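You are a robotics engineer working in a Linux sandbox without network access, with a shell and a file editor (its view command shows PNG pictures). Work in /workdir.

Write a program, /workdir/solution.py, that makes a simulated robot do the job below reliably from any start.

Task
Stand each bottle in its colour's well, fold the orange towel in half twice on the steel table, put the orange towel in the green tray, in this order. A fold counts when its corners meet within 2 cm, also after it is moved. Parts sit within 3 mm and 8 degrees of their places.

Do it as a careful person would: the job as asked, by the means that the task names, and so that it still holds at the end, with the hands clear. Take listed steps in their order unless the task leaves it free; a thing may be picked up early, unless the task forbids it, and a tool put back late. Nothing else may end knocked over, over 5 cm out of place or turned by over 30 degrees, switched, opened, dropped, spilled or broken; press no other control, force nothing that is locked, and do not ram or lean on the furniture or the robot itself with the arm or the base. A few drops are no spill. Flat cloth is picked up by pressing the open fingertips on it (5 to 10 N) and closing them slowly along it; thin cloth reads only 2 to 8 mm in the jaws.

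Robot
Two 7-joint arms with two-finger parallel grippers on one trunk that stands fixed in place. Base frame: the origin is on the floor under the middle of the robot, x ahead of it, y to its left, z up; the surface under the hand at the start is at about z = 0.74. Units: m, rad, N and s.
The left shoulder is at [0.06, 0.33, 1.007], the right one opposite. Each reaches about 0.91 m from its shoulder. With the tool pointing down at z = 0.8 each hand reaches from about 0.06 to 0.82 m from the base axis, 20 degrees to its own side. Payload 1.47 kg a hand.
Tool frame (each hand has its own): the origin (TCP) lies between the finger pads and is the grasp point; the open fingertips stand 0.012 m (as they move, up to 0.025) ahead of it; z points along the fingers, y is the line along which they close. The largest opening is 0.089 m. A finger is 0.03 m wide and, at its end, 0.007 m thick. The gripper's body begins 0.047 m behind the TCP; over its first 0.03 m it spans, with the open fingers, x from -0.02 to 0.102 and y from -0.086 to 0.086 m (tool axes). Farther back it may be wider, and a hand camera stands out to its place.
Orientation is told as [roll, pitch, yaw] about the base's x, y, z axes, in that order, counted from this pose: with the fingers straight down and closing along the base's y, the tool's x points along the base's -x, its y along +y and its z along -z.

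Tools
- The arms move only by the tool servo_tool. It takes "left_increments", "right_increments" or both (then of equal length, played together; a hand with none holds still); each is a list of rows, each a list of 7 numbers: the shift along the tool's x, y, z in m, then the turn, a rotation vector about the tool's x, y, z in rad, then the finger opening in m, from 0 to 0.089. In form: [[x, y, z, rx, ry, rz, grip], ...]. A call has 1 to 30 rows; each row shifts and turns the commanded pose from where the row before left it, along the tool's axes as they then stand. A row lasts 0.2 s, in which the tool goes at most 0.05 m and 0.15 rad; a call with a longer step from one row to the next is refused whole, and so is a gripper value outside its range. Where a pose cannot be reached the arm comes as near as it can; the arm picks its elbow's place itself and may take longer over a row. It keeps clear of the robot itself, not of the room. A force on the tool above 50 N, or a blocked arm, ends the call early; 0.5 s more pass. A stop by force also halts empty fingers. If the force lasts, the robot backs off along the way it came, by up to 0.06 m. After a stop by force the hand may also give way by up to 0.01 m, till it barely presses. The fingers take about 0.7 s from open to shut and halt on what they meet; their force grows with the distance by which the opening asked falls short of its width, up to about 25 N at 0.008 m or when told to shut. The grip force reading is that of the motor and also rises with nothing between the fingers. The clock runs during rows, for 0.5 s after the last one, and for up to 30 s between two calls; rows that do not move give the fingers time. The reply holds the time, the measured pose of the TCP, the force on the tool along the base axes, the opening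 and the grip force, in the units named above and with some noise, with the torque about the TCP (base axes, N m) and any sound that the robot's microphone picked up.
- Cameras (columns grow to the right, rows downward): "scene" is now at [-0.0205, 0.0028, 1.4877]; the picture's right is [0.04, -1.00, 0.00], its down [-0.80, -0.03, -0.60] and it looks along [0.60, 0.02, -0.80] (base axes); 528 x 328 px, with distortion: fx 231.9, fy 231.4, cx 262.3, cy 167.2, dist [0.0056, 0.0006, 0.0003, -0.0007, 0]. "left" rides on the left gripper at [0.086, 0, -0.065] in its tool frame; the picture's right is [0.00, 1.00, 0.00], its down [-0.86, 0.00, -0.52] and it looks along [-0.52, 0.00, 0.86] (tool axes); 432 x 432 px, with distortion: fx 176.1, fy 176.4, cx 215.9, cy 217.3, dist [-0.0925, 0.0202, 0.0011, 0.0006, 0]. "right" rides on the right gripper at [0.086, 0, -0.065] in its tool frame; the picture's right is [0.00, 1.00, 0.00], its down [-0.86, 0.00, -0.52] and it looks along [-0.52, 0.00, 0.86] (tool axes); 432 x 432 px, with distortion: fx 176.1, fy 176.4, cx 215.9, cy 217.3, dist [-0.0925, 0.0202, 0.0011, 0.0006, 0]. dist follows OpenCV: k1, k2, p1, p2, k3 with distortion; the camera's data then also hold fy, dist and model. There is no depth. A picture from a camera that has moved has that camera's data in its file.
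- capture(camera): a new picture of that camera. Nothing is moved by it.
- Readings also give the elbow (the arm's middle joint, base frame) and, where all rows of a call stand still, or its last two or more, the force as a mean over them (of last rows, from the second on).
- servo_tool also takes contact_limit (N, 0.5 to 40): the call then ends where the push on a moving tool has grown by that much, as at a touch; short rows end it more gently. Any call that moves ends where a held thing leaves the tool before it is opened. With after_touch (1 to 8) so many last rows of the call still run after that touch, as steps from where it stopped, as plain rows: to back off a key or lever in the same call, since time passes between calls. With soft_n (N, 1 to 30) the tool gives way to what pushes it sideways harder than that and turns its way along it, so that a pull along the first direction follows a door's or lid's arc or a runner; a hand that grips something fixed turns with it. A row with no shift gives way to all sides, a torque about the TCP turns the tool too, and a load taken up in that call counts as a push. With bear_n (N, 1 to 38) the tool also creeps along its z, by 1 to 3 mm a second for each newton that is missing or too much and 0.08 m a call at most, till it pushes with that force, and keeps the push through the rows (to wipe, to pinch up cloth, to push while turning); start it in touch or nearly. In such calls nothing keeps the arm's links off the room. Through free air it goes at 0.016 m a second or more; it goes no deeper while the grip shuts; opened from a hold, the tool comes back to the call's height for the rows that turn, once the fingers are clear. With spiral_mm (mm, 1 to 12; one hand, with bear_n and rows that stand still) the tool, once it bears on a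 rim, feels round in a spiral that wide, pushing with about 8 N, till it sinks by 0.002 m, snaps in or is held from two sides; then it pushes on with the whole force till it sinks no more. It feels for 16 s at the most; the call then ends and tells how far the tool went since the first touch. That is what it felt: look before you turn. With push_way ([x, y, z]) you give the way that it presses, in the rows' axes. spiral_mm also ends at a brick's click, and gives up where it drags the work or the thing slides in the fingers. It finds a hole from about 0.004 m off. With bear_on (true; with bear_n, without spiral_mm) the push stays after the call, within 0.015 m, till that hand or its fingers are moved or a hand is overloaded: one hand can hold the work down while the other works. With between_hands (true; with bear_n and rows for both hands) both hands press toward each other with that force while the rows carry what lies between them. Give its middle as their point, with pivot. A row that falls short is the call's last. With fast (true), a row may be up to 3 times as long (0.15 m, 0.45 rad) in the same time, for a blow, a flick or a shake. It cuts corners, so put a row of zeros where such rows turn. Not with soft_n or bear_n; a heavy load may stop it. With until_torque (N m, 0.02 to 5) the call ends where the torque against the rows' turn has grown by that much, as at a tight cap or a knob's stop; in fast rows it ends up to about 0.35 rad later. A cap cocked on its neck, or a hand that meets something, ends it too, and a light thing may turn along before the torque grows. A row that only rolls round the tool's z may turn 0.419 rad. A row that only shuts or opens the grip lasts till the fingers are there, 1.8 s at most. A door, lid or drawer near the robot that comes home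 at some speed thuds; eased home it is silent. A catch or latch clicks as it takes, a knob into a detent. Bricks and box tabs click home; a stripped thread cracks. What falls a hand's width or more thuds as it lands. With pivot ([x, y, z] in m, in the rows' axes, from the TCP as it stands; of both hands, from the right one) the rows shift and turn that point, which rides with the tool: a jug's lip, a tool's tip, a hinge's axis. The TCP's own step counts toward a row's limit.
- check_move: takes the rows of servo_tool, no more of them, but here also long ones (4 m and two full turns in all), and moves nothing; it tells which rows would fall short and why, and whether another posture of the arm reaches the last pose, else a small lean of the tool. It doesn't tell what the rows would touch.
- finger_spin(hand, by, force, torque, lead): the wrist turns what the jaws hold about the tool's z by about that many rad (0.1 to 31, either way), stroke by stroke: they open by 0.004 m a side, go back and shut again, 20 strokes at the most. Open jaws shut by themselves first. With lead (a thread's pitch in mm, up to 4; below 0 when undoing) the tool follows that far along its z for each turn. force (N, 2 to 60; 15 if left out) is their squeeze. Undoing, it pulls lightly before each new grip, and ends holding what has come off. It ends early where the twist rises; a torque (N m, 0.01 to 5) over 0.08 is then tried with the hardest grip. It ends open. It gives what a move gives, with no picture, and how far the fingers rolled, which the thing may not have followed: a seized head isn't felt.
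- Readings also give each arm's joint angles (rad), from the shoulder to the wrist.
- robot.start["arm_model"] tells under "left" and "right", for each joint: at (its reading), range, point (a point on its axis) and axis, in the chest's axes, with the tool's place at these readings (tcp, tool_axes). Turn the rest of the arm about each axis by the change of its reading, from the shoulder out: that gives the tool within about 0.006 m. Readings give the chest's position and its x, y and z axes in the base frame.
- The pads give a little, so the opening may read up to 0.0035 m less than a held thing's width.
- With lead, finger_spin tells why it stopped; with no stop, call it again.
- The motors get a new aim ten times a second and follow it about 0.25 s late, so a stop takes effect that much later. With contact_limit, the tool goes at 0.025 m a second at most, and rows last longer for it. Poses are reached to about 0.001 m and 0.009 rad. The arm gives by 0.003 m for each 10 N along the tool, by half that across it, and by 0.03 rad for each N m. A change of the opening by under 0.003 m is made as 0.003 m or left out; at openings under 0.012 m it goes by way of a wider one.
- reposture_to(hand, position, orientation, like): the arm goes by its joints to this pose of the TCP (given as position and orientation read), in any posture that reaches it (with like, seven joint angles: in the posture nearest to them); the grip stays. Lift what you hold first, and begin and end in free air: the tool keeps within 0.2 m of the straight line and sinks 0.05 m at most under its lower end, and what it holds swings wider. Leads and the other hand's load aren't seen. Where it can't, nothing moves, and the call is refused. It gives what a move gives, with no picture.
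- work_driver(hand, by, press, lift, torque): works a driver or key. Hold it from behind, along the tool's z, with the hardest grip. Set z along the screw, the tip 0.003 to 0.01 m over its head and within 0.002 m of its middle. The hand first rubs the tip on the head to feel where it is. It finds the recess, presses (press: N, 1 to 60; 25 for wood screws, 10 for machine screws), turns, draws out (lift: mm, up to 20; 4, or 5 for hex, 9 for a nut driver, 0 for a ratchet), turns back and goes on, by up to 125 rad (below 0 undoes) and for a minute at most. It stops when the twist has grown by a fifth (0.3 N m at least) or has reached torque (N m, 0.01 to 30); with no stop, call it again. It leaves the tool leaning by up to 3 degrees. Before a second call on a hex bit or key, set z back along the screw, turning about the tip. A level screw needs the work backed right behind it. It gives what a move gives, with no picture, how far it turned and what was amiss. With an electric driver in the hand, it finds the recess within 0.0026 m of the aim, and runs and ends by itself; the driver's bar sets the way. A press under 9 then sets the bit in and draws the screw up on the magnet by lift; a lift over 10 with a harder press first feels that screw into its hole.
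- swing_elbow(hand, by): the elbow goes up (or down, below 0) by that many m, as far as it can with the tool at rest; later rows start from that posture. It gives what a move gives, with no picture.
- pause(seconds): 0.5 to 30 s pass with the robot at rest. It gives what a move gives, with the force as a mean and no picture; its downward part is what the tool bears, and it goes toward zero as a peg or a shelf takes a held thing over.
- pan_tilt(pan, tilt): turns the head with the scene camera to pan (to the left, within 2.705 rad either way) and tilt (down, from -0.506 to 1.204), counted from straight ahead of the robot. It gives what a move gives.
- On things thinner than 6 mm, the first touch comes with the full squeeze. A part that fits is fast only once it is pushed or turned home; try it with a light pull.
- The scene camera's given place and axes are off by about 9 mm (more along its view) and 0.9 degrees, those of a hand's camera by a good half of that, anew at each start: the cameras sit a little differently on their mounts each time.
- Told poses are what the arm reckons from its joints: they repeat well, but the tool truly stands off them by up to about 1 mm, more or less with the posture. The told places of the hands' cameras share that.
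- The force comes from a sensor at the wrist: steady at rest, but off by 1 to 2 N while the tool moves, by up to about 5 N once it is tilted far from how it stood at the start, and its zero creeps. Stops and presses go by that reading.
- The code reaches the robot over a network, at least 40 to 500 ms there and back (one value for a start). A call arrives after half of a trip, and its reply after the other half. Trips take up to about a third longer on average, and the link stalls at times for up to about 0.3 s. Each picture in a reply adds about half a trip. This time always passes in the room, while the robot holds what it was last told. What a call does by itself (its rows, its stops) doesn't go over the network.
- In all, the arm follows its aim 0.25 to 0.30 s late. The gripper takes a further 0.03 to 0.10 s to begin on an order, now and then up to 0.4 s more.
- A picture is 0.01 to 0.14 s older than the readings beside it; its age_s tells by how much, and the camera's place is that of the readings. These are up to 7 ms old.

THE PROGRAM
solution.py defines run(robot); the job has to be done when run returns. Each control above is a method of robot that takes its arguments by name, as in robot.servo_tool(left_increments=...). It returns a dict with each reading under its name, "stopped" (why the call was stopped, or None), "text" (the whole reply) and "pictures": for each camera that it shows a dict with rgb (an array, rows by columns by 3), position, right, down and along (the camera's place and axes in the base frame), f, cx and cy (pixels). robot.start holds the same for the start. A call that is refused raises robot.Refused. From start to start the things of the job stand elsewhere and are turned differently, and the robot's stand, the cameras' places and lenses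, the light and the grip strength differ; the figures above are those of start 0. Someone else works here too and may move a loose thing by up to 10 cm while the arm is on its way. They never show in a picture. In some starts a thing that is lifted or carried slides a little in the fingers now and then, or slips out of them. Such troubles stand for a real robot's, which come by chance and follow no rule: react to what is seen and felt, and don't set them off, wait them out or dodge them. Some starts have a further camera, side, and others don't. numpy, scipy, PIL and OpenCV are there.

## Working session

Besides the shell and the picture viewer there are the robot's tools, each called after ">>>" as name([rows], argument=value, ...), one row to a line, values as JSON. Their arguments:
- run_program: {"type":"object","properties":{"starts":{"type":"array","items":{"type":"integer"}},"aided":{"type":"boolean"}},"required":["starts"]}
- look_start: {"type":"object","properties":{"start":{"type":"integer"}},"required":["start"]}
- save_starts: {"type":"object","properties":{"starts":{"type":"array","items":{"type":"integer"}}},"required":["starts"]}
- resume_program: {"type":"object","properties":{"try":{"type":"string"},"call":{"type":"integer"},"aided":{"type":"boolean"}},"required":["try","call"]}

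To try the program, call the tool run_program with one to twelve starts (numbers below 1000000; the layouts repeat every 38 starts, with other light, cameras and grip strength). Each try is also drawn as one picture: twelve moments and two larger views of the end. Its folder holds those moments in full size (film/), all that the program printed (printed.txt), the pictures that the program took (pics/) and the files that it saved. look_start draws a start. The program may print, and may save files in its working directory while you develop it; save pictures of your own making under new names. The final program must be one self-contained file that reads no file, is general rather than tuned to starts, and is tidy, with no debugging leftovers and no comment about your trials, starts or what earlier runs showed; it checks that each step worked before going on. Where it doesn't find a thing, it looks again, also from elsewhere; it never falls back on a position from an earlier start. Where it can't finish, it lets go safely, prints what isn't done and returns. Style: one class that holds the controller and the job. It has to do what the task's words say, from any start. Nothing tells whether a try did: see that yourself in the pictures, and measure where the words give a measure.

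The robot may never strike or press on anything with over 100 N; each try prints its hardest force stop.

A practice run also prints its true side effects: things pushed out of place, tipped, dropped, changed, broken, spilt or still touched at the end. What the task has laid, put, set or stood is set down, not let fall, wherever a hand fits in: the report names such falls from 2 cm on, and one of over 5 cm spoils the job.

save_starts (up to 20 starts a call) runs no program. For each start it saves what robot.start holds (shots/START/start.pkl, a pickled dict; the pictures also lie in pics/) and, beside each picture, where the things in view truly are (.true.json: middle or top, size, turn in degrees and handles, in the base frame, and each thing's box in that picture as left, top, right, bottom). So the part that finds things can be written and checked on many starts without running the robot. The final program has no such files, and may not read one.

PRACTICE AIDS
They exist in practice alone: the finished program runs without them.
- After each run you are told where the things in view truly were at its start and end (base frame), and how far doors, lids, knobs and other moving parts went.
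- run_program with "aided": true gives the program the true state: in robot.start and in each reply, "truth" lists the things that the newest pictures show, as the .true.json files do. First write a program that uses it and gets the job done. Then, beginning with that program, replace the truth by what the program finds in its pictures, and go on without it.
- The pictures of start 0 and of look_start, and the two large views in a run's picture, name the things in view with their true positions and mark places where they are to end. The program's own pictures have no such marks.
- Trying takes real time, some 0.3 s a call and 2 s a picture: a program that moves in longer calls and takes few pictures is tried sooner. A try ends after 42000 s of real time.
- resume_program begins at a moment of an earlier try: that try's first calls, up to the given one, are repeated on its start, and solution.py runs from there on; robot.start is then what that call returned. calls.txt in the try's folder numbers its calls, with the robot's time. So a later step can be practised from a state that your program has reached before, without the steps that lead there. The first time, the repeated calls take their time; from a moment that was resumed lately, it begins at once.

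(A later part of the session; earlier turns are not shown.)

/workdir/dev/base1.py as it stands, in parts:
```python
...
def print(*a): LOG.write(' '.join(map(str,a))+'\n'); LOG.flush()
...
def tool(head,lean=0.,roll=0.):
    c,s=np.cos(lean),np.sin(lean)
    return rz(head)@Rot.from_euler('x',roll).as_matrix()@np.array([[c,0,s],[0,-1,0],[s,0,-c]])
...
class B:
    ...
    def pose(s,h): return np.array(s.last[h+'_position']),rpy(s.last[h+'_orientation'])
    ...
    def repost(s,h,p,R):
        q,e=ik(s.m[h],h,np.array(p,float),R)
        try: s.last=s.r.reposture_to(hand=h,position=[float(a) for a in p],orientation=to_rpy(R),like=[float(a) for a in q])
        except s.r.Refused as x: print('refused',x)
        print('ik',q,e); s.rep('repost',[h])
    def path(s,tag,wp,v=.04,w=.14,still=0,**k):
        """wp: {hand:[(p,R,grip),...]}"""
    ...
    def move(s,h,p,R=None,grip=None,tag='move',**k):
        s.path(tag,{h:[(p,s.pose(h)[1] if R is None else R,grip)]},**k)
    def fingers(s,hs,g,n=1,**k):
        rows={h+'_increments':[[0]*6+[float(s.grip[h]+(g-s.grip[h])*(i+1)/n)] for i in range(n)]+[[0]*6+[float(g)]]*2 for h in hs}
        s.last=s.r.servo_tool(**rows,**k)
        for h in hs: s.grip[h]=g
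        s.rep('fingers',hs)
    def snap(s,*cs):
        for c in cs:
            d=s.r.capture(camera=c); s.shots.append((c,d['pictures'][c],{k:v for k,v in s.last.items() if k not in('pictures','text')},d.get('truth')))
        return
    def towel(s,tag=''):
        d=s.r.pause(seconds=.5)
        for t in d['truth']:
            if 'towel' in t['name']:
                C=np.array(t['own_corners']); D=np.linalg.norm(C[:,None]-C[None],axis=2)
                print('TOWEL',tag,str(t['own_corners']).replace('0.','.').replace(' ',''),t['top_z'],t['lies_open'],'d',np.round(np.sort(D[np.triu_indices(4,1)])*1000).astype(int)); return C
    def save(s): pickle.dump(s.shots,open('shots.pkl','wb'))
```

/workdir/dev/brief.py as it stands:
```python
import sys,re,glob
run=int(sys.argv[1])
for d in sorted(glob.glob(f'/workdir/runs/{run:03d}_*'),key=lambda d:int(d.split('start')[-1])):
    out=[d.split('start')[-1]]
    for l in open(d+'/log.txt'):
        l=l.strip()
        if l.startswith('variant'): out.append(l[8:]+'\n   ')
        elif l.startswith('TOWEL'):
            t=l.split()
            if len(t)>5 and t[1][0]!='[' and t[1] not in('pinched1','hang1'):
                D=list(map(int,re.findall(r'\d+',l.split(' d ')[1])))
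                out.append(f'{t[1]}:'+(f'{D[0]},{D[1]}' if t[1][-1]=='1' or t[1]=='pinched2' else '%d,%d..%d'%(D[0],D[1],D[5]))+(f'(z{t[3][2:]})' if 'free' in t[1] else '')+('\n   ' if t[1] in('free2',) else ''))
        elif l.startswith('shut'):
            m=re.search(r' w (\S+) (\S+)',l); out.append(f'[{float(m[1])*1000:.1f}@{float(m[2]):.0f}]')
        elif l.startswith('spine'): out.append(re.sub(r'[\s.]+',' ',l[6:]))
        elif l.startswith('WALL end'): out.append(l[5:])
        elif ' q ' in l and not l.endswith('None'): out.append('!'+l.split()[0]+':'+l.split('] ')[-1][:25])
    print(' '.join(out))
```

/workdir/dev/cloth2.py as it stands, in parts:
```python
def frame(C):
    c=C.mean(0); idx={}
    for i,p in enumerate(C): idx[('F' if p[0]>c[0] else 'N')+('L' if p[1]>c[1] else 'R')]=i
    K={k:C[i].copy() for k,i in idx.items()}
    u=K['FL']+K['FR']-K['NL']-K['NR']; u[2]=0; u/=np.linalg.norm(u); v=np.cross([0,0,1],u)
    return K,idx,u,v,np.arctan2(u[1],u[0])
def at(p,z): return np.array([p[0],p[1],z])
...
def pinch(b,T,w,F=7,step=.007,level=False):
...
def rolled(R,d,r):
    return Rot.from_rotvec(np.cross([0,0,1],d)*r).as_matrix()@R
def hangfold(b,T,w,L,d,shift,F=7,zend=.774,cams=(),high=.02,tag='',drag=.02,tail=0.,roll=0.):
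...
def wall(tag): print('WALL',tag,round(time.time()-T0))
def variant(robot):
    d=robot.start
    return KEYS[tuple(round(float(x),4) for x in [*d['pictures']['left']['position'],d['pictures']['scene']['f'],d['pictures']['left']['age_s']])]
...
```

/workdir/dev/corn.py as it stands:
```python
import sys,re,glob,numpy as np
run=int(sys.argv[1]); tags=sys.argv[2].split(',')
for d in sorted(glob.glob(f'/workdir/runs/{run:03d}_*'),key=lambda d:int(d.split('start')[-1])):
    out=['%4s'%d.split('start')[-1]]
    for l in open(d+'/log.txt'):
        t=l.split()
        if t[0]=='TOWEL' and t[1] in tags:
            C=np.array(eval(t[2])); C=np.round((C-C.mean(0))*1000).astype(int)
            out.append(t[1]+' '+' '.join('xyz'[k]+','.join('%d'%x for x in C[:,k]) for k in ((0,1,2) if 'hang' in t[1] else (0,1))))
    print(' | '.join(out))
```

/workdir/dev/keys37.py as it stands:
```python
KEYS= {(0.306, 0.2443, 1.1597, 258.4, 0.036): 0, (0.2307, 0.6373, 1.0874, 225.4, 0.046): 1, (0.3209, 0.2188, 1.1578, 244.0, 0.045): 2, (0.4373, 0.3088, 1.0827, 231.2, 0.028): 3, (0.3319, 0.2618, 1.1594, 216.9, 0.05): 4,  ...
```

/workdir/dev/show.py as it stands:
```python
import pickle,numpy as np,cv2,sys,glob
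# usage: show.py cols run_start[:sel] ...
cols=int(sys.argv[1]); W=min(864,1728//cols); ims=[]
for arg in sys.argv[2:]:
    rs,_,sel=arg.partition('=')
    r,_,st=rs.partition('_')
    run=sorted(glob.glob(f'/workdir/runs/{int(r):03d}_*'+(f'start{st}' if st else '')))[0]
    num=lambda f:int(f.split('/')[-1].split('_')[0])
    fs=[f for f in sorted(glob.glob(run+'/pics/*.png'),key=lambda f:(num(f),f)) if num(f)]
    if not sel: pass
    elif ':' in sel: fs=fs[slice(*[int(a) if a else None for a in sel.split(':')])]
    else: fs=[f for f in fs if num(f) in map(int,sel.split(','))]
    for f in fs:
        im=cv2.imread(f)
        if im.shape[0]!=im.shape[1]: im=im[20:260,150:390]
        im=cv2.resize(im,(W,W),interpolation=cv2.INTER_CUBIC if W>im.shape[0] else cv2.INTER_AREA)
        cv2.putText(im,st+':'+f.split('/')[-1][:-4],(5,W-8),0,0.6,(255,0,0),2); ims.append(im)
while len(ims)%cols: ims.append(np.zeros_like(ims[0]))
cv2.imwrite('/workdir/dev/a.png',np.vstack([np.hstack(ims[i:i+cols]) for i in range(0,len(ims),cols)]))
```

View /workdir/runs/014_start513/film.png

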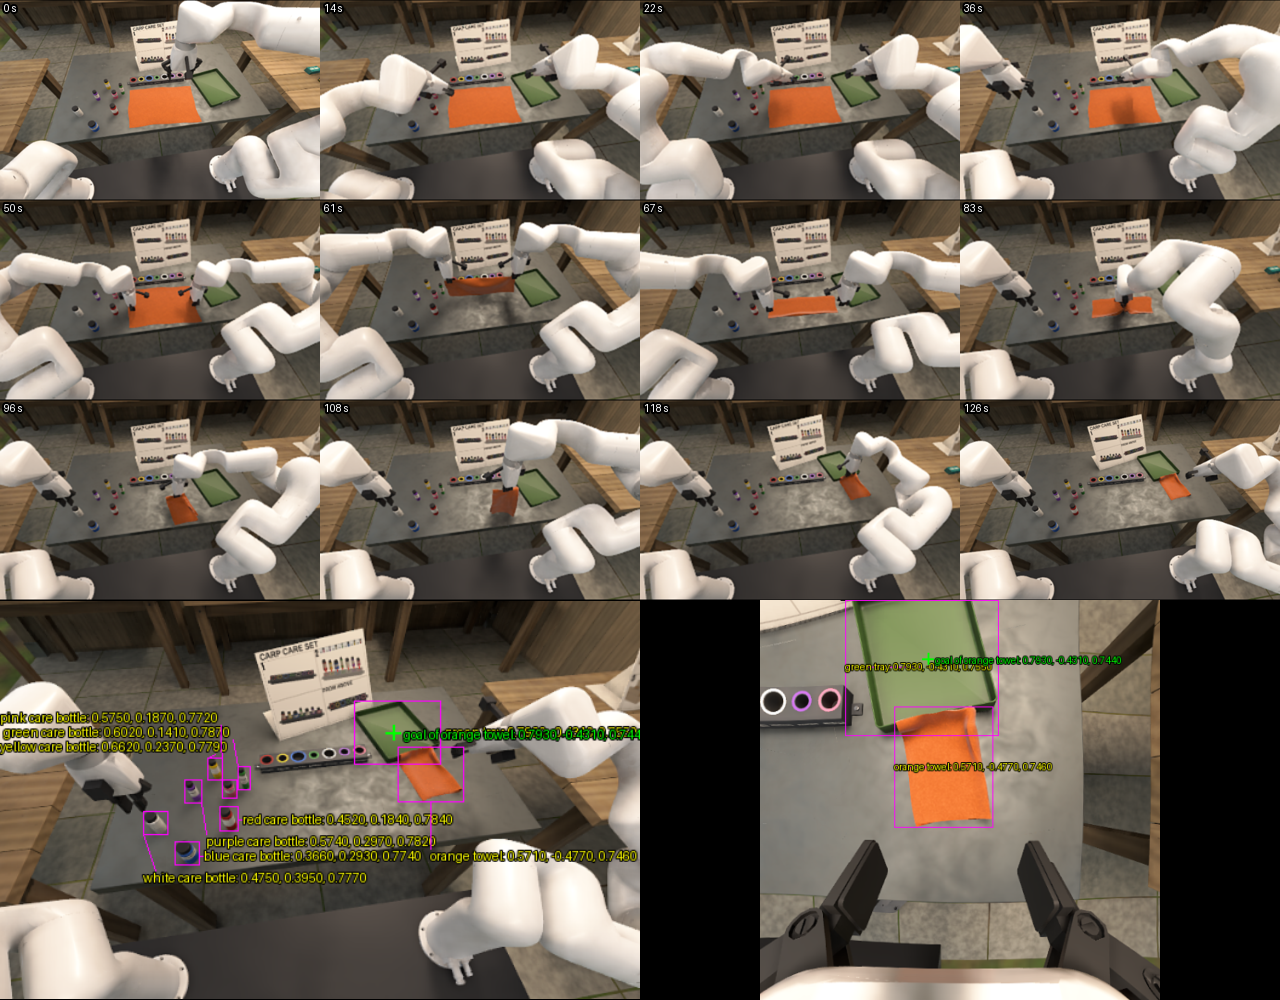

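```bash
cd /workdir/dev; cat > cloth3.py <<'E'
def tcp(tip,R): return np.array(tip,float)-R[:,2]*.024
def letgo(b,h,d,R,Q,opening=.028):
    b.fingers([h],opening); p=b.pose(h)[0]
    b.path('up',{h:[(p-Q[:,2]*.035,Q,None),(at(p-Q[:,2]*.035,.90),R,None)]},v=.025)
def lay(b,h,E,d,L,R,roll,z0):
    """tips end at E; L hangs below the tips"""
    Q=rolled(R,d,roll); S=E-d*(L+.005); zt=z0+.014+.012*roll
    b.move(h,tcp(at(S-d*.015,z0+L+.045),R),R,v=.03,w=.12,still=2); b.towel('hang')
    b.path('lay',{h:[(tcp(at(S-d*.015,z0+L+.005),R),R,None),(tcp(at(S+d*.04,z0+L-.02),R),R,None),(tcp(at(E,zt),Q),Q,None)]},v=.02)
    letgo(b,h,d,R,Q)
E
cat > exp.py <<'E'
def run(robot):
    b=B(robot); var=variant(robot); rng=np.random.default_rng(var+80); J=lambda: np.r_[rng.uniform(-.0015,.0015,2),0]
    m2,w2,m4,w4=[(.020,.048,.020,.048),(.027,.048,.027,.048),(.035,.048,.035,.055),(.046,.048,.046,.055),(.024,.040,.027,.055),(.030,.055,.030,.062)][var%6]
    roll=[.45,0][var//6]
    print('variant',var,m2,w2,m4,w4,roll)
    C=b.towel(); c=C.mean(0); K,idx,u,v,a=frame(C)
    tray=[t for t in robot.start['truth'] if t['name']=='tray'][0]
    b.repost('right',[.45,-.3,1.0],tool(0)); b.repost('left',[.45,.25,1.0],tool(0))
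    T={'left':((K['NL']+K['FL'])/2-v*.02+J(),tool(a-np.pi/2)),'right':((K['NR']+K['FR'])/2+v*.02+J(),tool(a+np.pi/2))}
    C=hangfold(b,T,.047,.14,-u,-u*.15,tag='1'); wall('fold1')
    Rc,Lc=C[:2].mean(0),C[2:].mean(0); v=(Lc-Rc)*[1,1,0]; v/=np.linalg.norm(v); u=np.cross(v,[0,0,1]); a=np.arctan2(u[1],u[0]); R=tool(a)
    q=.058; p=Rc-u*q+v*m2+J(); h='left'
    b.move('right',[.42,-.45,.98],tool(0)); b.move(h,at(p,.88),R)
    pinch(b,{h:(p,R)},w2,10); b.snap(h); C=b.towel('pinched2')
    A=m2+w2/2-.002; e=C[2:].mean(0)-u*q; mid=e-v*.21
    b.path('flip',{h:[(tcp(at(mid-v*.03,.74+.19-A),R),R,None),(tcp(at(mid+v*.03,.74+.19-A),R),R,None)]},v=.02); b.snap(h); C=b.towel('top2')
    E=C[2:].mean(0)-u*q-v*A; Q=rolled(R,v,roll)
    b.move(h,tcp(at(E,.756+.012*roll),Q),Q,v=.02); b.snap(h); b.towel('laid2')
    letgo(b,h,v,R,Q); b.snap(h); C=b.towel('free2'); wall('fold2')
    b.move(h,[.42,.42,.98],tool(0)); h='right'; A=m4+w4/2-.002; L=.20-A
    p=C.mean(0)-u*q-v*m4+J(); b.move(h,at(p,.88),R)
    pinch(b,{h:(p,R)},w4,10); b.snap(h); b.towel('pinched4')
    b.move(h,tcp(at(p-v*.10,.74+L+.045),R),R,v=.025)
    lay(b,h,p-v*.22,-v,L,R,roll,.74); b.snap(h); C=b.towel('free4')
    p=C.mean(0)-u*q+v*m4+J(); b.move(h,at(p,.88),R)
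    pinch(b,{h:(p,R)},w4,10); b.snap(h); b.towel('pinched3')
    b.move(h,tcp(at(p+v*.10,.74+L+.07),R),R,v=.025)
    ty=np.radians(tray['yaw']+90); tu=np.array([np.cos(ty),np.sin(ty),0]); tu*=np.sign(tu[0]); tc=np.array(tray['top'])
    R2=tool(np.arctan2(tu[1],tu[0])-np.pi/2); E=tc+tu*(.10-A)
    b.move(h,tcp(at(E-tu*(L+.02),.74+L+.07),R2),R2,v=.03,w=.12)
    lay(b,h,E,tu,L,R2,roll*.8,.744)
    b.move(h,at(tc-tu*.05,.90),tool(0,.54),.089); b.snap(h); b.towel('free3'); wall('end')
    b.save()
E
cd ..; cat dev/base1.py dev/cloth2.py dev/cloth3.py dev/keys37.py dev/exp.py > solution.py; python3 -c "import solution"; rm -f log.txt
```

```text
(no output)
```

>>> run_program(starts=[37,75,113,151,189,227,265,303,341,379,417,455], aided=true)

```text
start 37: the program ran to its end; ended at 151 s after 62 calls; force stops 0; side effects: none; picture: runs/015_start37/film.png
truly, at the start (base frame, m): red care bottle middle [0.381, 0.258, 0.784], turned -137.0 degrees; yellow care bottle middle [0.709, 0.294, 0.779], turned 113.0 degrees; blue care bottle middle [0.362, 0.386, 0.774], turned -8.0 degrees; green care bottle middle [0.568, 0.355, 0.787], turned -85.0 degrees; white care bottle middle [0.505, 0.244, 0.777], turned -11.0 degrees; purple care bottle middle [0.431, 0.384, 0.782], turned -92.0 degrees; pink care bottle middle [0.626, 0.334, 0.772], turned -13.0 degrees; orange towel middle [0.505, -0.056, 0.741], its own corners [[0.354, -0.269, 0.741], [0.634, -0.275, 0.741], [0.649, 0.147, 0.741], [0.369, 0.154, 0.741]], 100% lying open; steel table top [0.69, -0.05, 0.74], turned -90.0 degrees; tray top [0.587, -0.469, 0.744], turned -102.0 degrees; green tray middle [0.587, -0.469, 0.755], turned -102.0 degrees; leaflet middle [0.822, -0.056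, 0.873], turned -90.0 degrees
truly, at the end (base frame, m): red care bottle middle [0.381, 0.258, 0.784], turned -137.0 degrees; yellow care bottle middle [0.709, 0.294, 0.779], turned 113.0 degrees; blue care bottle middle [0.362, 0.386, 0.774], turned -8.0 degrees; green care bottle middle [0.568, 0.355, 0.787], turned -85.0 degrees; white care bottle middle [0.505, 0.244, 0.777], turned -11.0 degrees; purple care bottle middle [0.431, 0.384, 0.782], turned -92.0 degrees; pink care bottle middle [0.626, 0.334, 0.772], turned -13.0 degrees; orange towel middle [0.516, -0.383, 0.76], its own corners [[0.513, -0.306, 0.745], [0.511, -0.299, 0.745], [0.623, -0.56, 0.745], [0.515, -0.403, 0.786]], 31% lying open; steel table top [0.69, -0.05, 0.74], turned -90.0 degrees; tray top [0.587, -0.469, 0.744], turned -102.0 degrees; green tray middle [0.587, -0.469, 0.755], turned -102.0 degrees

start 75: the program ran to its end; ended at 128 s after 62 calls; force stops 0; side effects: none; picture: runs/015_start75/film.png
truly, at the start (base frame, m): red care bottle middle [0.381, 0.258, 0.784], turned -137.0 degrees; yellow care bottle middle [0.709, 0.294, 0.779], turned 113.0 degrees; blue care bottle middle [0.362, 0.386, 0.774], turned -8.0 degrees; green care bottle middle [0.568, 0.355, 0.787], turned -85.0 degrees; white care bottle middle [0.505, 0.244, 0.777], turned -11.0 degrees; purple care bottle middle [0.431, 0.384, 0.782], turned -92.0 degrees; pink care bottle middle [0.626, 0.334, 0.772], turned -13.0 degrees; orange towel middle [0.505, -0.056, 0.741], its own corners [[0.354, -0.269, 0.741], [0.634, -0.275, 0.741], [0.649, 0.147, 0.741], [0.369, 0.154, 0.741]], 100% lying open; steel table top [0.69, -0.05, 0.74], turned -90.0 degrees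; tray top [0.587, -0.469, 0.744], turned -102.0 degrees
truly, at the end (base frame, m): red care bottle middle [0.381, 0.258, 0.784], turned -137.0 degrees; yellow care bottle middle [0.709, 0.294, 0.779], turned 113.0 degrees; blue care bottle middle [0.362, 0.386, 0.774], turned -8.0 degrees; green care bottle middle [0.568, 0.355, 0.787], turned -85.0 degrees; white care bottle middle [0.505, 0.244, 0.777], turned -11.0 degrees; purple care bottle middle [0.431, 0.384, 0.782], turned -92.0 degrees; pink care bottle middle [0.626, 0.334, 0.772], turned -13.0 degrees; orange towel middle [0.555, -0.45, 0.756], its own corners [[0.51, -0.353, 0.745], [0.509, -0.373, 0.745], [0.567, -0.525, 0.745], [0.555, -0.5, 0.745]], 29% lying open; steel table top [0.69, -0.05, 0.74], turned -90.0 degrees; tray top [0.587, -0.469, 0.744], turned -102.0 degrees; green tray middle [0.587, -0.469, 0.755], turned -102.0 degrees

start 113: the program ran to its end; ended at 131 s after 62 calls; force stops 0; side effects: none; picture: runs/015_start113/film.png
truly, at the start (base frame, m): red care bottle middle [0.381, 0.258, 0.784], turned -137.0 degrees; yellow care bottle middle [0.709, 0.294, 0.779], turned 113.0 degrees; blue care bottle middle [0.362, 0.386, 0.774], turned -8.0 degrees; green care bottle middle [0.568, 0.355, 0.787], turned -85.0 degrees; white care bottle middle [0.505, 0.244, 0.777], turned -11.0 degrees; purple care bottle middle [0.431, 0.384, 0.782], turned -92.0 degrees; pink care bottle middle [0.626, 0.334, 0.772], turned -13.0 degrees; orange towel middle [0.505, -0.056, 0.741], its own corners [[0.354, -0.269, 0.741], [0.634, -0.275, 0.741], [0.649, 0.147, 0.741], [0.369, 0.154, 0.741]], 100% lying open; steel table top [0.69, -0.05, 0.74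], turned -90.0 degrees; tray top [0.587, -0.469, 0.744], turned -102.0 degrees; leaflet middle [0.822, -0.056, 0.873], turned -90.0 degrees
truly, at the end (base frame, m): red care bottle middle [0.381, 0.258, 0.784], turned -137.0 degrees; yellow care bottle middle [0.709, 0.294, 0.779], turned 113.0 degrees; blue care bottle middle [0.362, 0.386, 0.774], turned -8.0 degrees; green care bottle middle [0.568, 0.355, 0.787], turned -85.0 degrees; white care bottle middle [0.505, 0.244, 0.777], turned -11.0 degrees; purple care bottle middle [0.431, 0.384, 0.782], turned -92.0 degrees; pink care bottle middle [0.626, 0.334, 0.772], turned -13.0 degrees; orange towel middle [0.528, -0.402, 0.762], its own corners [[0.511, -0.32, 0.741], [0.509, -0.329, 0.761], [0.527, -0.535, 0.745], [0.557, -0.374, 0.746]], 30% lying open; steel table top [0.69, -0.05, 0.74], turned -90.0 degrees; tray top [0.587, -0.469, 0.744], turned -102.0 degrees; green tray middle [0.587, -0.469, 0.755], turned -102.0 degrees

start 151: the program ran to its end; ended at 130 s after 62 calls; force stops 0; side effects: none; picture: runs/015_start151/film.png
truly, at the start (base frame, m): red care bottle middle [0.381, 0.258, 0.784], turned -137.0 degrees; yellow care bottle middle [0.709, 0.294, 0.779], turned 113.0 degrees; blue care bottle middle [0.362, 0.386, 0.774], turned -8.0 degrees; green care bottle middle [0.568, 0.355, 0.787], turned -85.0 degrees; white care bottle middle [0.505, 0.244, 0.777], turned -11.0 degrees; purple care bottle middle [0.431, 0.384, 0.782], turned -92.0 degrees; pink care bottle middle [0.626, 0.334, 0.772], turned -13.0 degrees; orange towel middle [0.505, -0.056, 0.741], its own corners [[0.354, -0.269, 0.741], [0.634, -0.275, 0.741], [0.649, 0.147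, 0.741], [0.369, 0.154, 0.741]], 100% lying open; steel table top [0.69, -0.05, 0.74], turned -90.0 degrees; tray top [0.587, -0.469, 0.744], turned -102.0 degrees; leaflet middle [0.822, -0.056, 0.873], turned -90.0 degrees
truly, at the end (base frame, m): red care bottle middle [0.381, 0.258, 0.784], turned -137.0 degrees; yellow care bottle middle [0.709, 0.294, 0.779], turned 113.0 degrees; blue care bottle middle [0.362, 0.386, 0.774], turned -8.0 degrees; green care bottle middle [0.568, 0.355, 0.787], turned -85.0 degrees; white care bottle middle [0.505, 0.244, 0.777], turned -11.0 degrees; purple care bottle middle [0.431, 0.384, 0.782], turned -92.0 degrees; pink care bottle middle [0.626, 0.334, 0.772], turned -13.0 degrees; orange towel middle [0.506, -0.412, 0.764], its own corners [[0.428, -0.485, 0.741], [0.485, -0.307, 0.754], [0.57, -0.537, 0.745], [0.554, -0.427, 0.745]], 29% lying open; steel table top [0.69, -0.05, 0.74], turned -90.0 degrees; tray top [0.587, -0.469, 0.744], turned -102.0 degrees; green tray middle [0.587, -0.469, 0.755], turned -102.0 degrees

start 189: the program ran to its end; ended at 133 s after 62 calls; force stops 0; side effects: none; picture: runs/015_start189/film.png
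truly, at the start (base frame, m): red care bottle middle [0.381, 0.258, 0.784], turned -137.0 degrees; yellow care bottle middle [0.709, 0.294, 0.779], turned 113.0 degrees; blue care bottle middle [0.362, 0.386, 0.774], turned -8.0 degrees; green care bottle middle [0.568, 0.355, 0.787], turned -85.0 degrees; white care bottle middle [0.505, 0.244, 0.777], turned -11.0 degrees; purple care bottle middle [0.431, 0.384, 0.782], turned -92.0 degrees; pink care bottle middle [0.626, 0.334, 0.772], turned -13.0 degrees; orange towel middle [0.505, -0.056, 0.741], its own corners [[0.354, -0.269, 0.741], [0.634, -0.275, 0.741], [0.649, 0.147, 0.741], [0.369, 0.154, 0.741]], 100% lying open; steel table top [0.69, -0.05, 0.74], turned -90.0 degrees; tray top [0.587, -0.469, 0.744], turned -102.0 degrees
truly, at the end (base frame, m): red care bottle middle [0.381, 0.258, 0.784], turned -137.0 degrees; yellow care bottle middle [0.709, 0.294, 0.779], turned 113.0 degrees; blue care bottle middle [0.362, 0.386, 0.774], turned -8.0 degrees; green care bottle middle [0.568, 0.355, 0.787], turned -85.0 degrees; white care bottle middle [0.505, 0.244, 0.777], turned -11.0 degrees; purple care bottle middle [0.431, 0.384, 0.782], turned -92.0 degrees; pink care bottle middle [0.626, 0.334, 0.772], turned -13.0 degrees; orange towel middle [0.552, -0.422, 0.762], its own corners [[0.403, -0.351, 0.741], [0.405, -0.35, 0.743], [0.654, -0.529, 0.766], [0.67, -0.521, 0.755]], 30% lying open; steel table top [0.69, -0.05, 0.74], turned -90.0 degrees; green tray middle [0.587, -0.469, 0.755], turned -102.0 degrees

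start 227: the program ran to its end; ended at 142 s after 62 calls; force stops 0; side effects: none; picture: runs/015_start227/film.png
truly, at the start (base frame, m): red care bottle middle [0.381, 0.258, 0.784], turned -137.0 degrees; yellow care bottle middle [0.709, 0.294, 0.779], turned 113.0 degrees; blue care bottle middle [0.362, 0.386, 0.774], turned -8.0 degrees; green care bottle middle [0.568, 0.355, 0.787], turned -85.0 degrees; white care bottle middle [0.505, 0.244, 0.777], turned -11.0 degrees; purple care bottle middle [0.431, 0.384, 0.782], turned -92.0 degrees; pink care bottle middle [0.626, 0.334, 0.772], turned -13.0 degrees; orange towel middle [0.505, -0.056, 0.741], its own corners [[0.354, -0.269, 0.741], [0.634, -0.275, 0.741], [0.649, 0.147, 0.741], [0.369, 0.154, 0.741]], 100% lying open; steel table top [0.69, -0.05, 0.74], turned -90.0 degrees; tray top [0.587, -0.469, 0.744], turned -102.0 degrees
truly, at the end (base frame, m): red care bottle middle [0.381, 0.258, 0.784], turned -137.0 degrees; yellow care bottle middle [0.709, 0.294, 0.779], turned 113.0 degrees; blue care bottle middle [0.362, 0.386, 0.774], turned -8.0 degrees; green care bottle middle [0.568, 0.355, 0.787], turned -85.0 degrees; white care bottle middle [0.505, 0.244, 0.777], turned -11.0 degrees; purple care bottle middle [0.431, 0.384, 0.782], turned -92.0 degrees; pink care bottle middle [0.626, 0.334, 0.772], turned -13.0 degrees; orange towel middle [0.525, -0.404, 0.759], its own corners [[0.524, -0.306, 0.741], [0.532, -0.305, 0.742], [0.528, -0.447, 0.77], [0.513, -0.501, 0.767]], 27% lying open; steel table top [0.69, -0.05, 0.74], turned -90.0 degrees; tray top [0.587, -0.469, 0.744], turned -102.0 degrees; green tray middle [0.587, -0.469, 0.755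], turned -102.0 degrees

start 265: the program ran to its end; ended at 124 s after 62 calls; force stops 0; side effects: none; picture: runs/015_start265/film.png
truly, at the start (base frame, m): red care bottle middle [0.381, 0.258, 0.784], turned -137.0 degrees; yellow care bottle middle [0.709, 0.294, 0.779], turned 113.0 degrees; blue care bottle middle [0.362, 0.386, 0.774], turned -8.0 degrees; green care bottle middle [0.568, 0.355, 0.787], turned -85.0 degrees; white care bottle middle [0.505, 0.244, 0.777], turned -11.0 degrees; purple care bottle middle [0.431, 0.384, 0.782], turned -92.0 degrees; pink care bottle middle [0.626, 0.334, 0.772], turned -13.0 degrees; orange towel middle [0.505, -0.056, 0.741], its own corners [[0.354, -0.269, 0.741], [0.634, -0.275, 0.741], [0.649, 0.147, 0.741], [0.369, 0.154, 0.741]], 100% lying open; steel table top [0.69, -0.05, 0.74], turned -90.0 degrees; tray top [0.587, -0.469, 0.744], turned -102.0 degrees; leaflet middle [0.822, -0.056, 0.873], turned -90.0 degrees
truly, at the end (base frame, m): red care bottle middle [0.381, 0.258, 0.784], turned -137.0 degrees; yellow care bottle middle [0.709, 0.294, 0.779], turned 113.0 degrees; blue care bottle middle [0.362, 0.386, 0.774], turned -8.0 degrees; green care bottle middle [0.568, 0.355, 0.787], turned -85.0 degrees; white care bottle middle [0.505, 0.244, 0.777], turned -11.0 degrees; purple care bottle middle [0.431, 0.384, 0.782], turned -92.0 degrees; pink care bottle middle [0.626, 0.334, 0.772], turned -13.0 degrees; orange towel middle [0.513, -0.405, 0.758], its own corners [[0.494, -0.319, 0.741], [0.497, -0.317, 0.742], [0.571, -0.535, 0.762], [0.513, -0.51, 0.764]], 30% lying open; steel table top [0.69, -0.05, 0.74], turned -90.0 degrees; tray top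 [0.587, -0.469, 0.744], turned -102.0 degrees; green tray middle [0.587, -0.469, 0.755], turned -102.0 degrees

start 303: the program ran to its end; ended at 134 s after 62 calls; force stops 0; side effects: none; picture: runs/015_start303/film.png
truly, at the start (base frame, m): red care bottle middle [0.381, 0.258, 0.784], turned -137.0 degrees; yellow care bottle middle [0.709, 0.294, 0.779], turned 113.0 degrees; blue care bottle middle [0.362, 0.386, 0.774], turned -8.0 degrees; green care bottle middle [0.568, 0.355, 0.787], turned -85.0 degrees; white care bottle middle [0.505, 0.244, 0.777], turned -11.0 degrees; purple care bottle middle [0.431, 0.384, 0.782], turned -92.0 degrees; pink care bottle middle [0.626, 0.334, 0.772], turned -13.0 degrees; orange towel middle [0.505, -0.056, 0.741], its own corners [[0.354, -0.269, 0.741], [0.634, -0.275, 0.741], [0.649, 0.147, 0.741], [0.369, 0.154, 0.741]], 100% lying open; steel table top [0.69, -0.05, 0.74], turned -90.0 degrees; tray top [0.587, -0.469, 0.744], turned -102.0 degrees; leaflet middle [0.822, -0.056, 0.873], turned -90.0 degrees
truly, at the end (base frame, m): red care bottle middle [0.381, 0.258, 0.784], turned -137.0 degrees; yellow care bottle middle [0.709, 0.294, 0.779], turned 113.0 degrees; blue care bottle middle [0.362, 0.386, 0.774], turned -8.0 degrees; green care bottle middle [0.568, 0.355, 0.787], turned -85.0 degrees; white care bottle middle [0.505, 0.244, 0.777], turned -11.0 degrees; purple care bottle middle [0.431, 0.384, 0.782], turned -92.0 degrees; pink care bottle middle [0.626, 0.334, 0.772], turned -13.0 degrees; orange towel middle [0.408, 0.02, 0.746], its own corners [[0.437, -0.134, 0.741], [0.448, -0.114, 0.743], [0.498, 0.146, 0.745], [0.496, 0.149, 0.741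]], 35% lying open; steel table top [0.69, -0.05, 0.74], turned -90.0 degrees; tray top [0.587, -0.469, 0.744], turned -102.0 degrees; green tray middle [0.587, -0.469, 0.755], turned -102.0 degrees

start 341: the program ran to its end; ended at 130 s after 62 calls; force stops 0; side effects: none; picture: runs/015_start341/film.png
truly, at the start (base frame, m): red care bottle middle [0.381, 0.258, 0.784], turned -137.0 degrees; yellow care bottle middle [0.709, 0.294, 0.779], turned 113.0 degrees; blue care bottle middle [0.362, 0.386, 0.774], turned -8.0 degrees; green care bottle middle [0.568, 0.355, 0.787], turned -85.0 degrees; white care bottle middle [0.505, 0.244, 0.777], turned -11.0 degrees; purple care bottle middle [0.431, 0.384, 0.782], turned -92.0 degrees; pink care bottle middle [0.626, 0.334, 0.772], turned -13.0 degrees; orange towel middle [0.505, -0.056, 0.741], its own corners [[0.354, -0.269, 0.741], [0.634, -0.275, 0.741], [0.649, 0.147, 0.741], [0.369, 0.154, 0.741]], 100% lying open; steel table top [0.69, -0.05, 0.74], turned -90.0 degrees; tray top [0.587, -0.469, 0.744], turned -102.0 degrees
truly, at the end (base frame, m): red care bottle middle [0.381, 0.258, 0.784], turned -137.0 degrees; yellow care bottle middle [0.709, 0.294, 0.779], turned 113.0 degrees; blue care bottle middle [0.362, 0.386, 0.774], turned -8.0 degrees; green care bottle middle [0.568, 0.355, 0.787], turned -85.0 degrees; white care bottle middle [0.505, 0.244, 0.777], turned -11.0 degrees; purple care bottle middle [0.431, 0.384, 0.782], turned -92.0 degrees; pink care bottle middle [0.626, 0.334, 0.772], turned -13.0 degrees; orange towel middle [0.557, -0.453, 0.756], its own corners [[0.513, -0.382, 0.745], [0.504, -0.401, 0.745], [0.619, -0.532,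 0.759], [0.635, -0.527, 0.765]], 24% lying open; steel table top [0.69, -0.05, 0.74], turned -90.0 degrees; tray top [0.587, -0.469, 0.744], turned -102.0 degrees; green tray middle [0.587, -0.469, 0.755], turned -102.0 degrees

start 379: the program ran to its end; ended at 128 s after 62 calls; force stops 0; side effects: none; picture: runs/015_start379/film.png
truly, at the start (base frame, m): red care bottle middle [0.381, 0.258, 0.784], turned -137.0 degrees; yellow care bottle middle [0.709, 0.294, 0.779], turned 113.0 degrees; blue care bottle middle [0.362, 0.386, 0.774], turned -8.0 degrees; green care bottle middle [0.568, 0.355, 0.787], turned -85.0 degrees; white care bottle middle [0.505, 0.244, 0.777], turned -11.0 degrees; purple care bottle middle [0.431, 0.384, 0.782], turned -92.0 degrees; pink care bottle middle [0.626, 0.334, 0.772], turned -13.0 degrees; orange towel middle [0.505, -0.056, 0.741], its own corners [[0.354, -0.269, 0.741], [0.634, -0.275, 0.741], [0.649, 0.147, 0.741], [0.369, 0.154, 0.741]], 100% lying open; steel table top [0.69, -0.05, 0.74], turned -90.0 degrees; tray top [0.587, -0.469, 0.744], turned -102.0 degrees; green tray middle [0.587, -0.469, 0.755], turned -102.0 degrees
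truly, at the end (base frame, m): red care bottle middle [0.381, 0.258, 0.784], turned -137.0 degrees; yellow care bottle middle [0.709, 0.294, 0.779], turned 113.0 degrees; blue care bottle middle [0.362, 0.386, 0.774], turned -8.0 degrees; green care bottle middle [0.568, 0.355, 0.787], turned -85.0 degrees; white care bottle middle [0.505, 0.244, 0.777], turned -11.0 degrees; purple care bottle middle [0.431, 0.384, 0.782], turned -92.0 degrees; pink care bottle middle [0.626, 0.334, 0.772], turned -13.0 degrees; orange towel middle [0.502, -0.439, 0.754], its own corners [[0.425, -0.476, 0.765], [0.434, -0.377, 0.751], [0.651, -0.553, 0.746], [0.649, -0.548, 0.745]], 36% lying open; steel table top [0.69, -0.05, 0.74], turned -90.0 degrees; tray top [0.587, -0.469, 0.744], turned -102.0 degrees; green tray middle [0.587, -0.469, 0.755], turned -102.0 degrees

start 417: the program ran to its end; ended at 146 s after 62 calls; force stops 0; side effects: none; picture: runs/015_start417/film.png
truly, at the start (base frame, m): red care bottle middle [0.381, 0.258, 0.784], turned -137.0 degrees; yellow care bottle middle [0.709, 0.294, 0.779], turned 113.0 degrees; blue care bottle middle [0.362, 0.386, 0.774], turned -8.0 degrees; green care bottle middle [0.568, 0.355, 0.787], turned -85.0 degrees; white care bottle middle [0.505, 0.244, 0.777], turned -11.0 degrees; purple care bottle middle [0.431, 0.384, 0.782], turned -92.0 degrees; pink care bottle middle [0.626, 0.334, 0.772], turned -13.0 degrees; orange towel middle [0.505, -0.056, 0.741], its own corners [[0.354, -0.269, 0.741], [0.634, -0.275, 0.741], [0.649, 0.147, 0.741], [0.369, 0.154, 0.741]], 100% lying open; steel table top [0.69, -0.05, 0.74], turned -90.0 degrees; tray top [0.587, -0.469, 0.744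], turned -102.0 degrees
truly, at the end (base frame, m): red care bottle middle [0.381, 0.258, 0.784], turned -137.0 degrees; yellow care bottle middle [0.709, 0.294, 0.779], turned 113.0 degrees; blue care bottle middle [0.362, 0.386, 0.774], turned -8.0 degrees; green care bottle middle [0.568, 0.355, 0.787], turned -85.0 degrees; white care bottle middle [0.505, 0.244, 0.777], turned -11.0 degrees; purple care bottle middle [0.431, 0.384, 0.782], turned -92.0 degrees; pink care bottle middle [0.626, 0.334, 0.772], turned -13.0 degrees; orange towel middle [0.413, -0.102, 0.753], its own corners [[0.469, -0.079, 0.745], [0.448, -0.089, 0.754], [0.467, -0.056, 0.755], [0.462, -0.059, 0.752]], 17% lying open; steel table top [0.69, -0.05, 0.74], turned -90.0 degrees; tray top [0.587, -0.469, 0.744], turned -102.0 degrees; green tray middle [0.587, -0.469, 0.755], turned -102.0 degrees

start 455: the program ran to its end; ended at 123 s after 62 calls; force stops 0; side effects: none; picture: runs/015_start455/film.png
truly, at the start (base frame, m): red care bottle middle [0.381, 0.258, 0.784], turned -137.0 degrees; yellow care bottle middle [0.709, 0.294, 0.779], turned 113.0 degrees; blue care bottle middle [0.362, 0.386, 0.774], turned -8.0 degrees; green care bottle middle [0.568, 0.355, 0.787], turned -85.0 degrees; white care bottle middle [0.505, 0.244, 0.777], turned -11.0 degrees; purple care bottle middle [0.431, 0.384, 0.782], turned -92.0 degrees; pink care bottle middle [0.626, 0.334, 0.772], turned -13.0 degrees; orange towel middle [0.505, -0.056, 0.741], its own corners [[0.354, -0.268, 0.741], [0.634, -0.274, 0.741], [0.649, 0.148, 0.741], [0.369, 0.154, 0.741]], 100% lying open; steel table top [0.69, -0.05, 0.74], turned -90.0 degrees; tray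 top [0.587, -0.469, 0.744], turned -102.0 degrees; leaflet middle [0.822, -0.056, 0.873], turned -90.0 degrees
truly, at the end (base frame, m): red care bottle middle [0.381, 0.258, 0.784], turned -137.0 degrees; yellow care bottle middle [0.709, 0.294, 0.779], turned 113.0 degrees; blue care bottle middle [0.362, 0.386, 0.774], turned -8.0 degrees; green care bottle middle [0.568, 0.355, 0.787], turned -85.0 degrees; white care bottle middle [0.505, 0.244, 0.777], turned -11.0 degrees; purple care bottle middle [0.431, 0.384, 0.782], turned -92.0 degrees; pink care bottle middle [0.626, 0.334, 0.772], turned -13.0 degrees; orange towel middle [0.577, -0.462, 0.759], its own corners [[0.455, -0.438, 0.745], [0.514, -0.418, 0.778], [0.566, -0.456, 0.764], [0.483, -0.503, 0.745]], 21% lying open; steel table top [0.69, -0.05, 0.74], turned -90.0 degrees; tray top [0.587, -0.469, 0.744], turned -102.0 degrees; green tray middle [0.587, -0.469, 0.755], turned -102.0 degrees
```

```bash
cd /workdir; python3 dev/brief.py 15 | cut -c1-220; python3 dev/corn.py 15 laid2,free2,free4; python3 dev/show.py 6 15_37=0:6 15_113=0:6 15_227=0:6 15_417=0:6
```

```text
37 0 0.02 0.048 0.02 0.048 0.45
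    [2.7@8] [3.2@4] free1:5,8(z758) [7.6@12] pinched2:5,17 top2:5,16..255 laid2:5,15..69 free2:2,5..9(z767)
    [6.8@15] pinched4:17,17..45 hang:20,24..218 free4:11,17..223(z779) [10.8@26] pinched3:6,47..223 hang:7,107..240 free3:7,105..284(z8) end 1252
75 1 0.027 0.048 0.027 0.048 0.45
    [2.7@6] [2.7@8] free1:5,9(z758) [6.7@14] pinched2:5,15 top2:5,16..254 laid2:5,13..73 free2:3,5..12(z767)
    [8.0@27] pinched4:11,22..50 hang:12,30..248 free4:11,21..317(z769) [10.1@26] pinched3:10,22..276 hang:8,16..161 free3:20,28..181(z79) end 1074
113 2 0.035 0.048 0.035 0.055 0.45
    [3.2@4] [2.9@6] free1:5,9(z758) [4.5@25] pinched2:5,10 top2:5,17..242 laid2:6,15..95 free2:6,12..71(z782)
    [8.0@20] pinched4:7,10..60 hang:5,8..222 free4:5,13..313(z79) [11.2@26] pinched3:5,14..295 hang:17,61..199 free3:22,67..216(z796) end 1138
151 3 0.046 0.048 0.046 0.055 0.45
    [3.3@3] [2.3@23] free1:6,9(z758) [4.3@4] pinched2:6,15 top2:6,92..248 laid2:6,86..199 free2:6,82..201(z779)
    [6.9@12] pinched4:6,81..190 hang:6,126..183 free4:6,159..335(z792) [11.6@23] pinched3:4,128..307 hang:103,109..232 free3:111,139..245(z808) end 1077
189 4 0.024 0.04 0.027 0.055 0.45
    [3.2@3] [3.2@4] free1:5,9(z759) [4.3@28] pinched2:5,17 top2:5,26..260 laid2:6,33..97 free2:6,8..96(z776)
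    [4.1@16] pinched4:3,22..80 hang:36,57..112 free4:14,61..180(z772) [3.6@28] pinched3:12,71..153 hang:2,13..289 free3:3,21..317(z809) end 1215
227 5 0.03 0.055 0.03 0.062 0.45
    [2.6@8] [2.6@8] free1:5,9(z758) [5.0@28] pinched2:5,25 top2:5,22..249 laid2:5,22..86 free2:2,5..17(z767)
    [9.9@27] pinched4:10,24..74 hang:6,66..193 free4:14,25..208(z785) [7.3@20] pinched3:13,26..203 hang:8,107..219 free3:8,56..198(z789) end 1270
265 6 0.02 0.048 0.02 0.048 0
    [3.1@3] [2.8@7] free1:5,9(z758) [6.5@16] pinched2:5,16 top2:6,16..251 laid2:6,9..74 free2:5,6..12(z765)
    [4.0@28] pinched4:22,35..62 hang:38,49..201 free4:11,29..231(z77) [4.3@8] pinched3:8,52..218 hang:4,70..255 free3:4,63..231(z796) end 1067
303 7 0.027 0.048 0.027 0.048 0
    [2.5@28] [2.5@28] free1:5,9(z758) [4.5@28] pinched2:5,10 top2:5,15..258 laid2:5,12..96 free2:5,7..21(z771)
    [4.5@28] pinched4:7,10..25 hang:7,8..226 free4:7,18..306(z773) [0.0@23] pinched3:5,24..287 hang:5,23..289 free3:5,23..289(z765) end 995
341 8 0.035 0.048 0.035 0.055 0
    [2.9@4] [2.9@4] free1:5,9(z758) [7.7@16] pinched2:4,5 top2:6,23..258 laid2:5,21..102 free2:5,8..83(z769)
    [12.8@25] pinched4:4,36..95 hang:19,28..105 free4:19,35..117(z787) [8.4@17] pinched3:12,15..106 hang:17,18..233 free3:18,21..191(z793) end 1131
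379 9 0.046 0.048 0.046 0.055 0
    [2.8@4] [2.8@5] free1:5,9(z758) [2.8@6] pinched2:5,20 top2:5,94..248 laid2:5,104..225 free2:5,95..225(z78)
    [4.3@28] pinched4:5,88..214 hang:6,85..187 free4:6,94..259(z783) [4.1@28] pinched3:7,95..225 hang:11,100..193 free3:5,100..279(z785) end 1111
417 10 0.024 0.04 0.027 0.055 0
    [2.6@28] [2.6@28] free1:5,9(z758) [4.8@3] pinched2:5,34 top2:5,157..240 laid2:5,71..227 free2:5,28..229(z779)
    [12.2@27] pinched4:5,37..195 hang:15,45..122 free4:7,19..38(z797) [5.1@4] pinched3:9,24..37 !move:stopped in row 4 (right h hang:7,22..38 free3:7,22..38(z796) end 1127
455 11 0.03 0.055 0.03 0.062 0
    [3.6@2] [2.4@22] free1:5,9(z758) [4.4@22] pinched2:5,19 top2:5,16..245 laid2:5,23..91 free2:5,6..22(z767)
    [7.2@8] pinched4:23,27..73 hang:25,47..256 free4:26,35..270(z781) [6.4@15] pinched3:33,62..245 hang:64,83..149 free3:66,70..114(z803) end 1124
  37 | laid2 x-1,-3,3,3 y-25,-30,30,25 | free2 x-4,2,2,2 y-1,3,2,-3 | free4 x0,8,5,-14 y-63,-57,-40,160
  75 | laid2 x-3,-2,3,2 y-28,-32,33,28 | free2 x-4,1,2,1 y-4,0,5,0 | free4 x-13,-6,8,12 y-162,-142,154,148
 113 | laid2 x-5,-2,4,4 y-38,-47,46,40 | free2 x-4,3,1,1 y-35,-28,35,29 | free4 x-8,-13,11,10 y-150,-156,155,150
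 151 | laid2 x-21,10,6,6 y-124,-18,73,68 | free2 x-24,11,6,6 y-125,-15,73,67 | free4 x33,-68,18,18 y-215,-20,120,114
 189 | laid2 x-27,5,10,11 y-42,-36,42,36 | free2 x-4,0,1,2 y-70,26,25,19 | free4 x20,11,-16,-14 y-112,-3,51,65
 227 | laid2 x-7,-4,5,5 y-28,-41,36,32 | free2 x-8,2,3,3 y-7,6,4,-1 | free4 x5,18,15,-37 y-58,-54,-33,146
 265 | laid2 x-3,-1,2,2 y-29,-36,36,30 | free2 x-3,4,-1,-1 y-5,0,6,0 | free4 x10,17,10,-38 y-67,-59,-34,159
 303 | laid2 x-8,-6,8,7 y-35,-45,42,37 | free2 x-2,-1,2,1 y-8,-1,7,2 | free4 x-14,-6,8,11 y-156,-140,149,146
 341 | laid2 x1,-8,3,4 y-36,-53,47,42 | free2 x1,4,-3,-3 y-38,-41,41,36 | free4 x7,10,-5,-12 y-59,-29,36,52
 379 | laid2 x-22,8,7,7 y-139,-25,84,79 | free2 x-25,11,6,6 y-141,-18,82,77 | free4 x28,-39,5,7 y-144,-79,114,109
 417 | laid2 x11,-8,-2,-3 y-152,6,76,70 | free2 x11,-7,-2,-3 y-162,34,66,62 | free4 x8,-12,6,-1 y-4,-20,13,11
 455 | laid2 x-8,-8,8,7 y-28,-47,40,35 | free2 x-8,0,5,4 y-12,4,6,1 | free4 x-7,-31,-18,56 y-56,-80,-40,176
```

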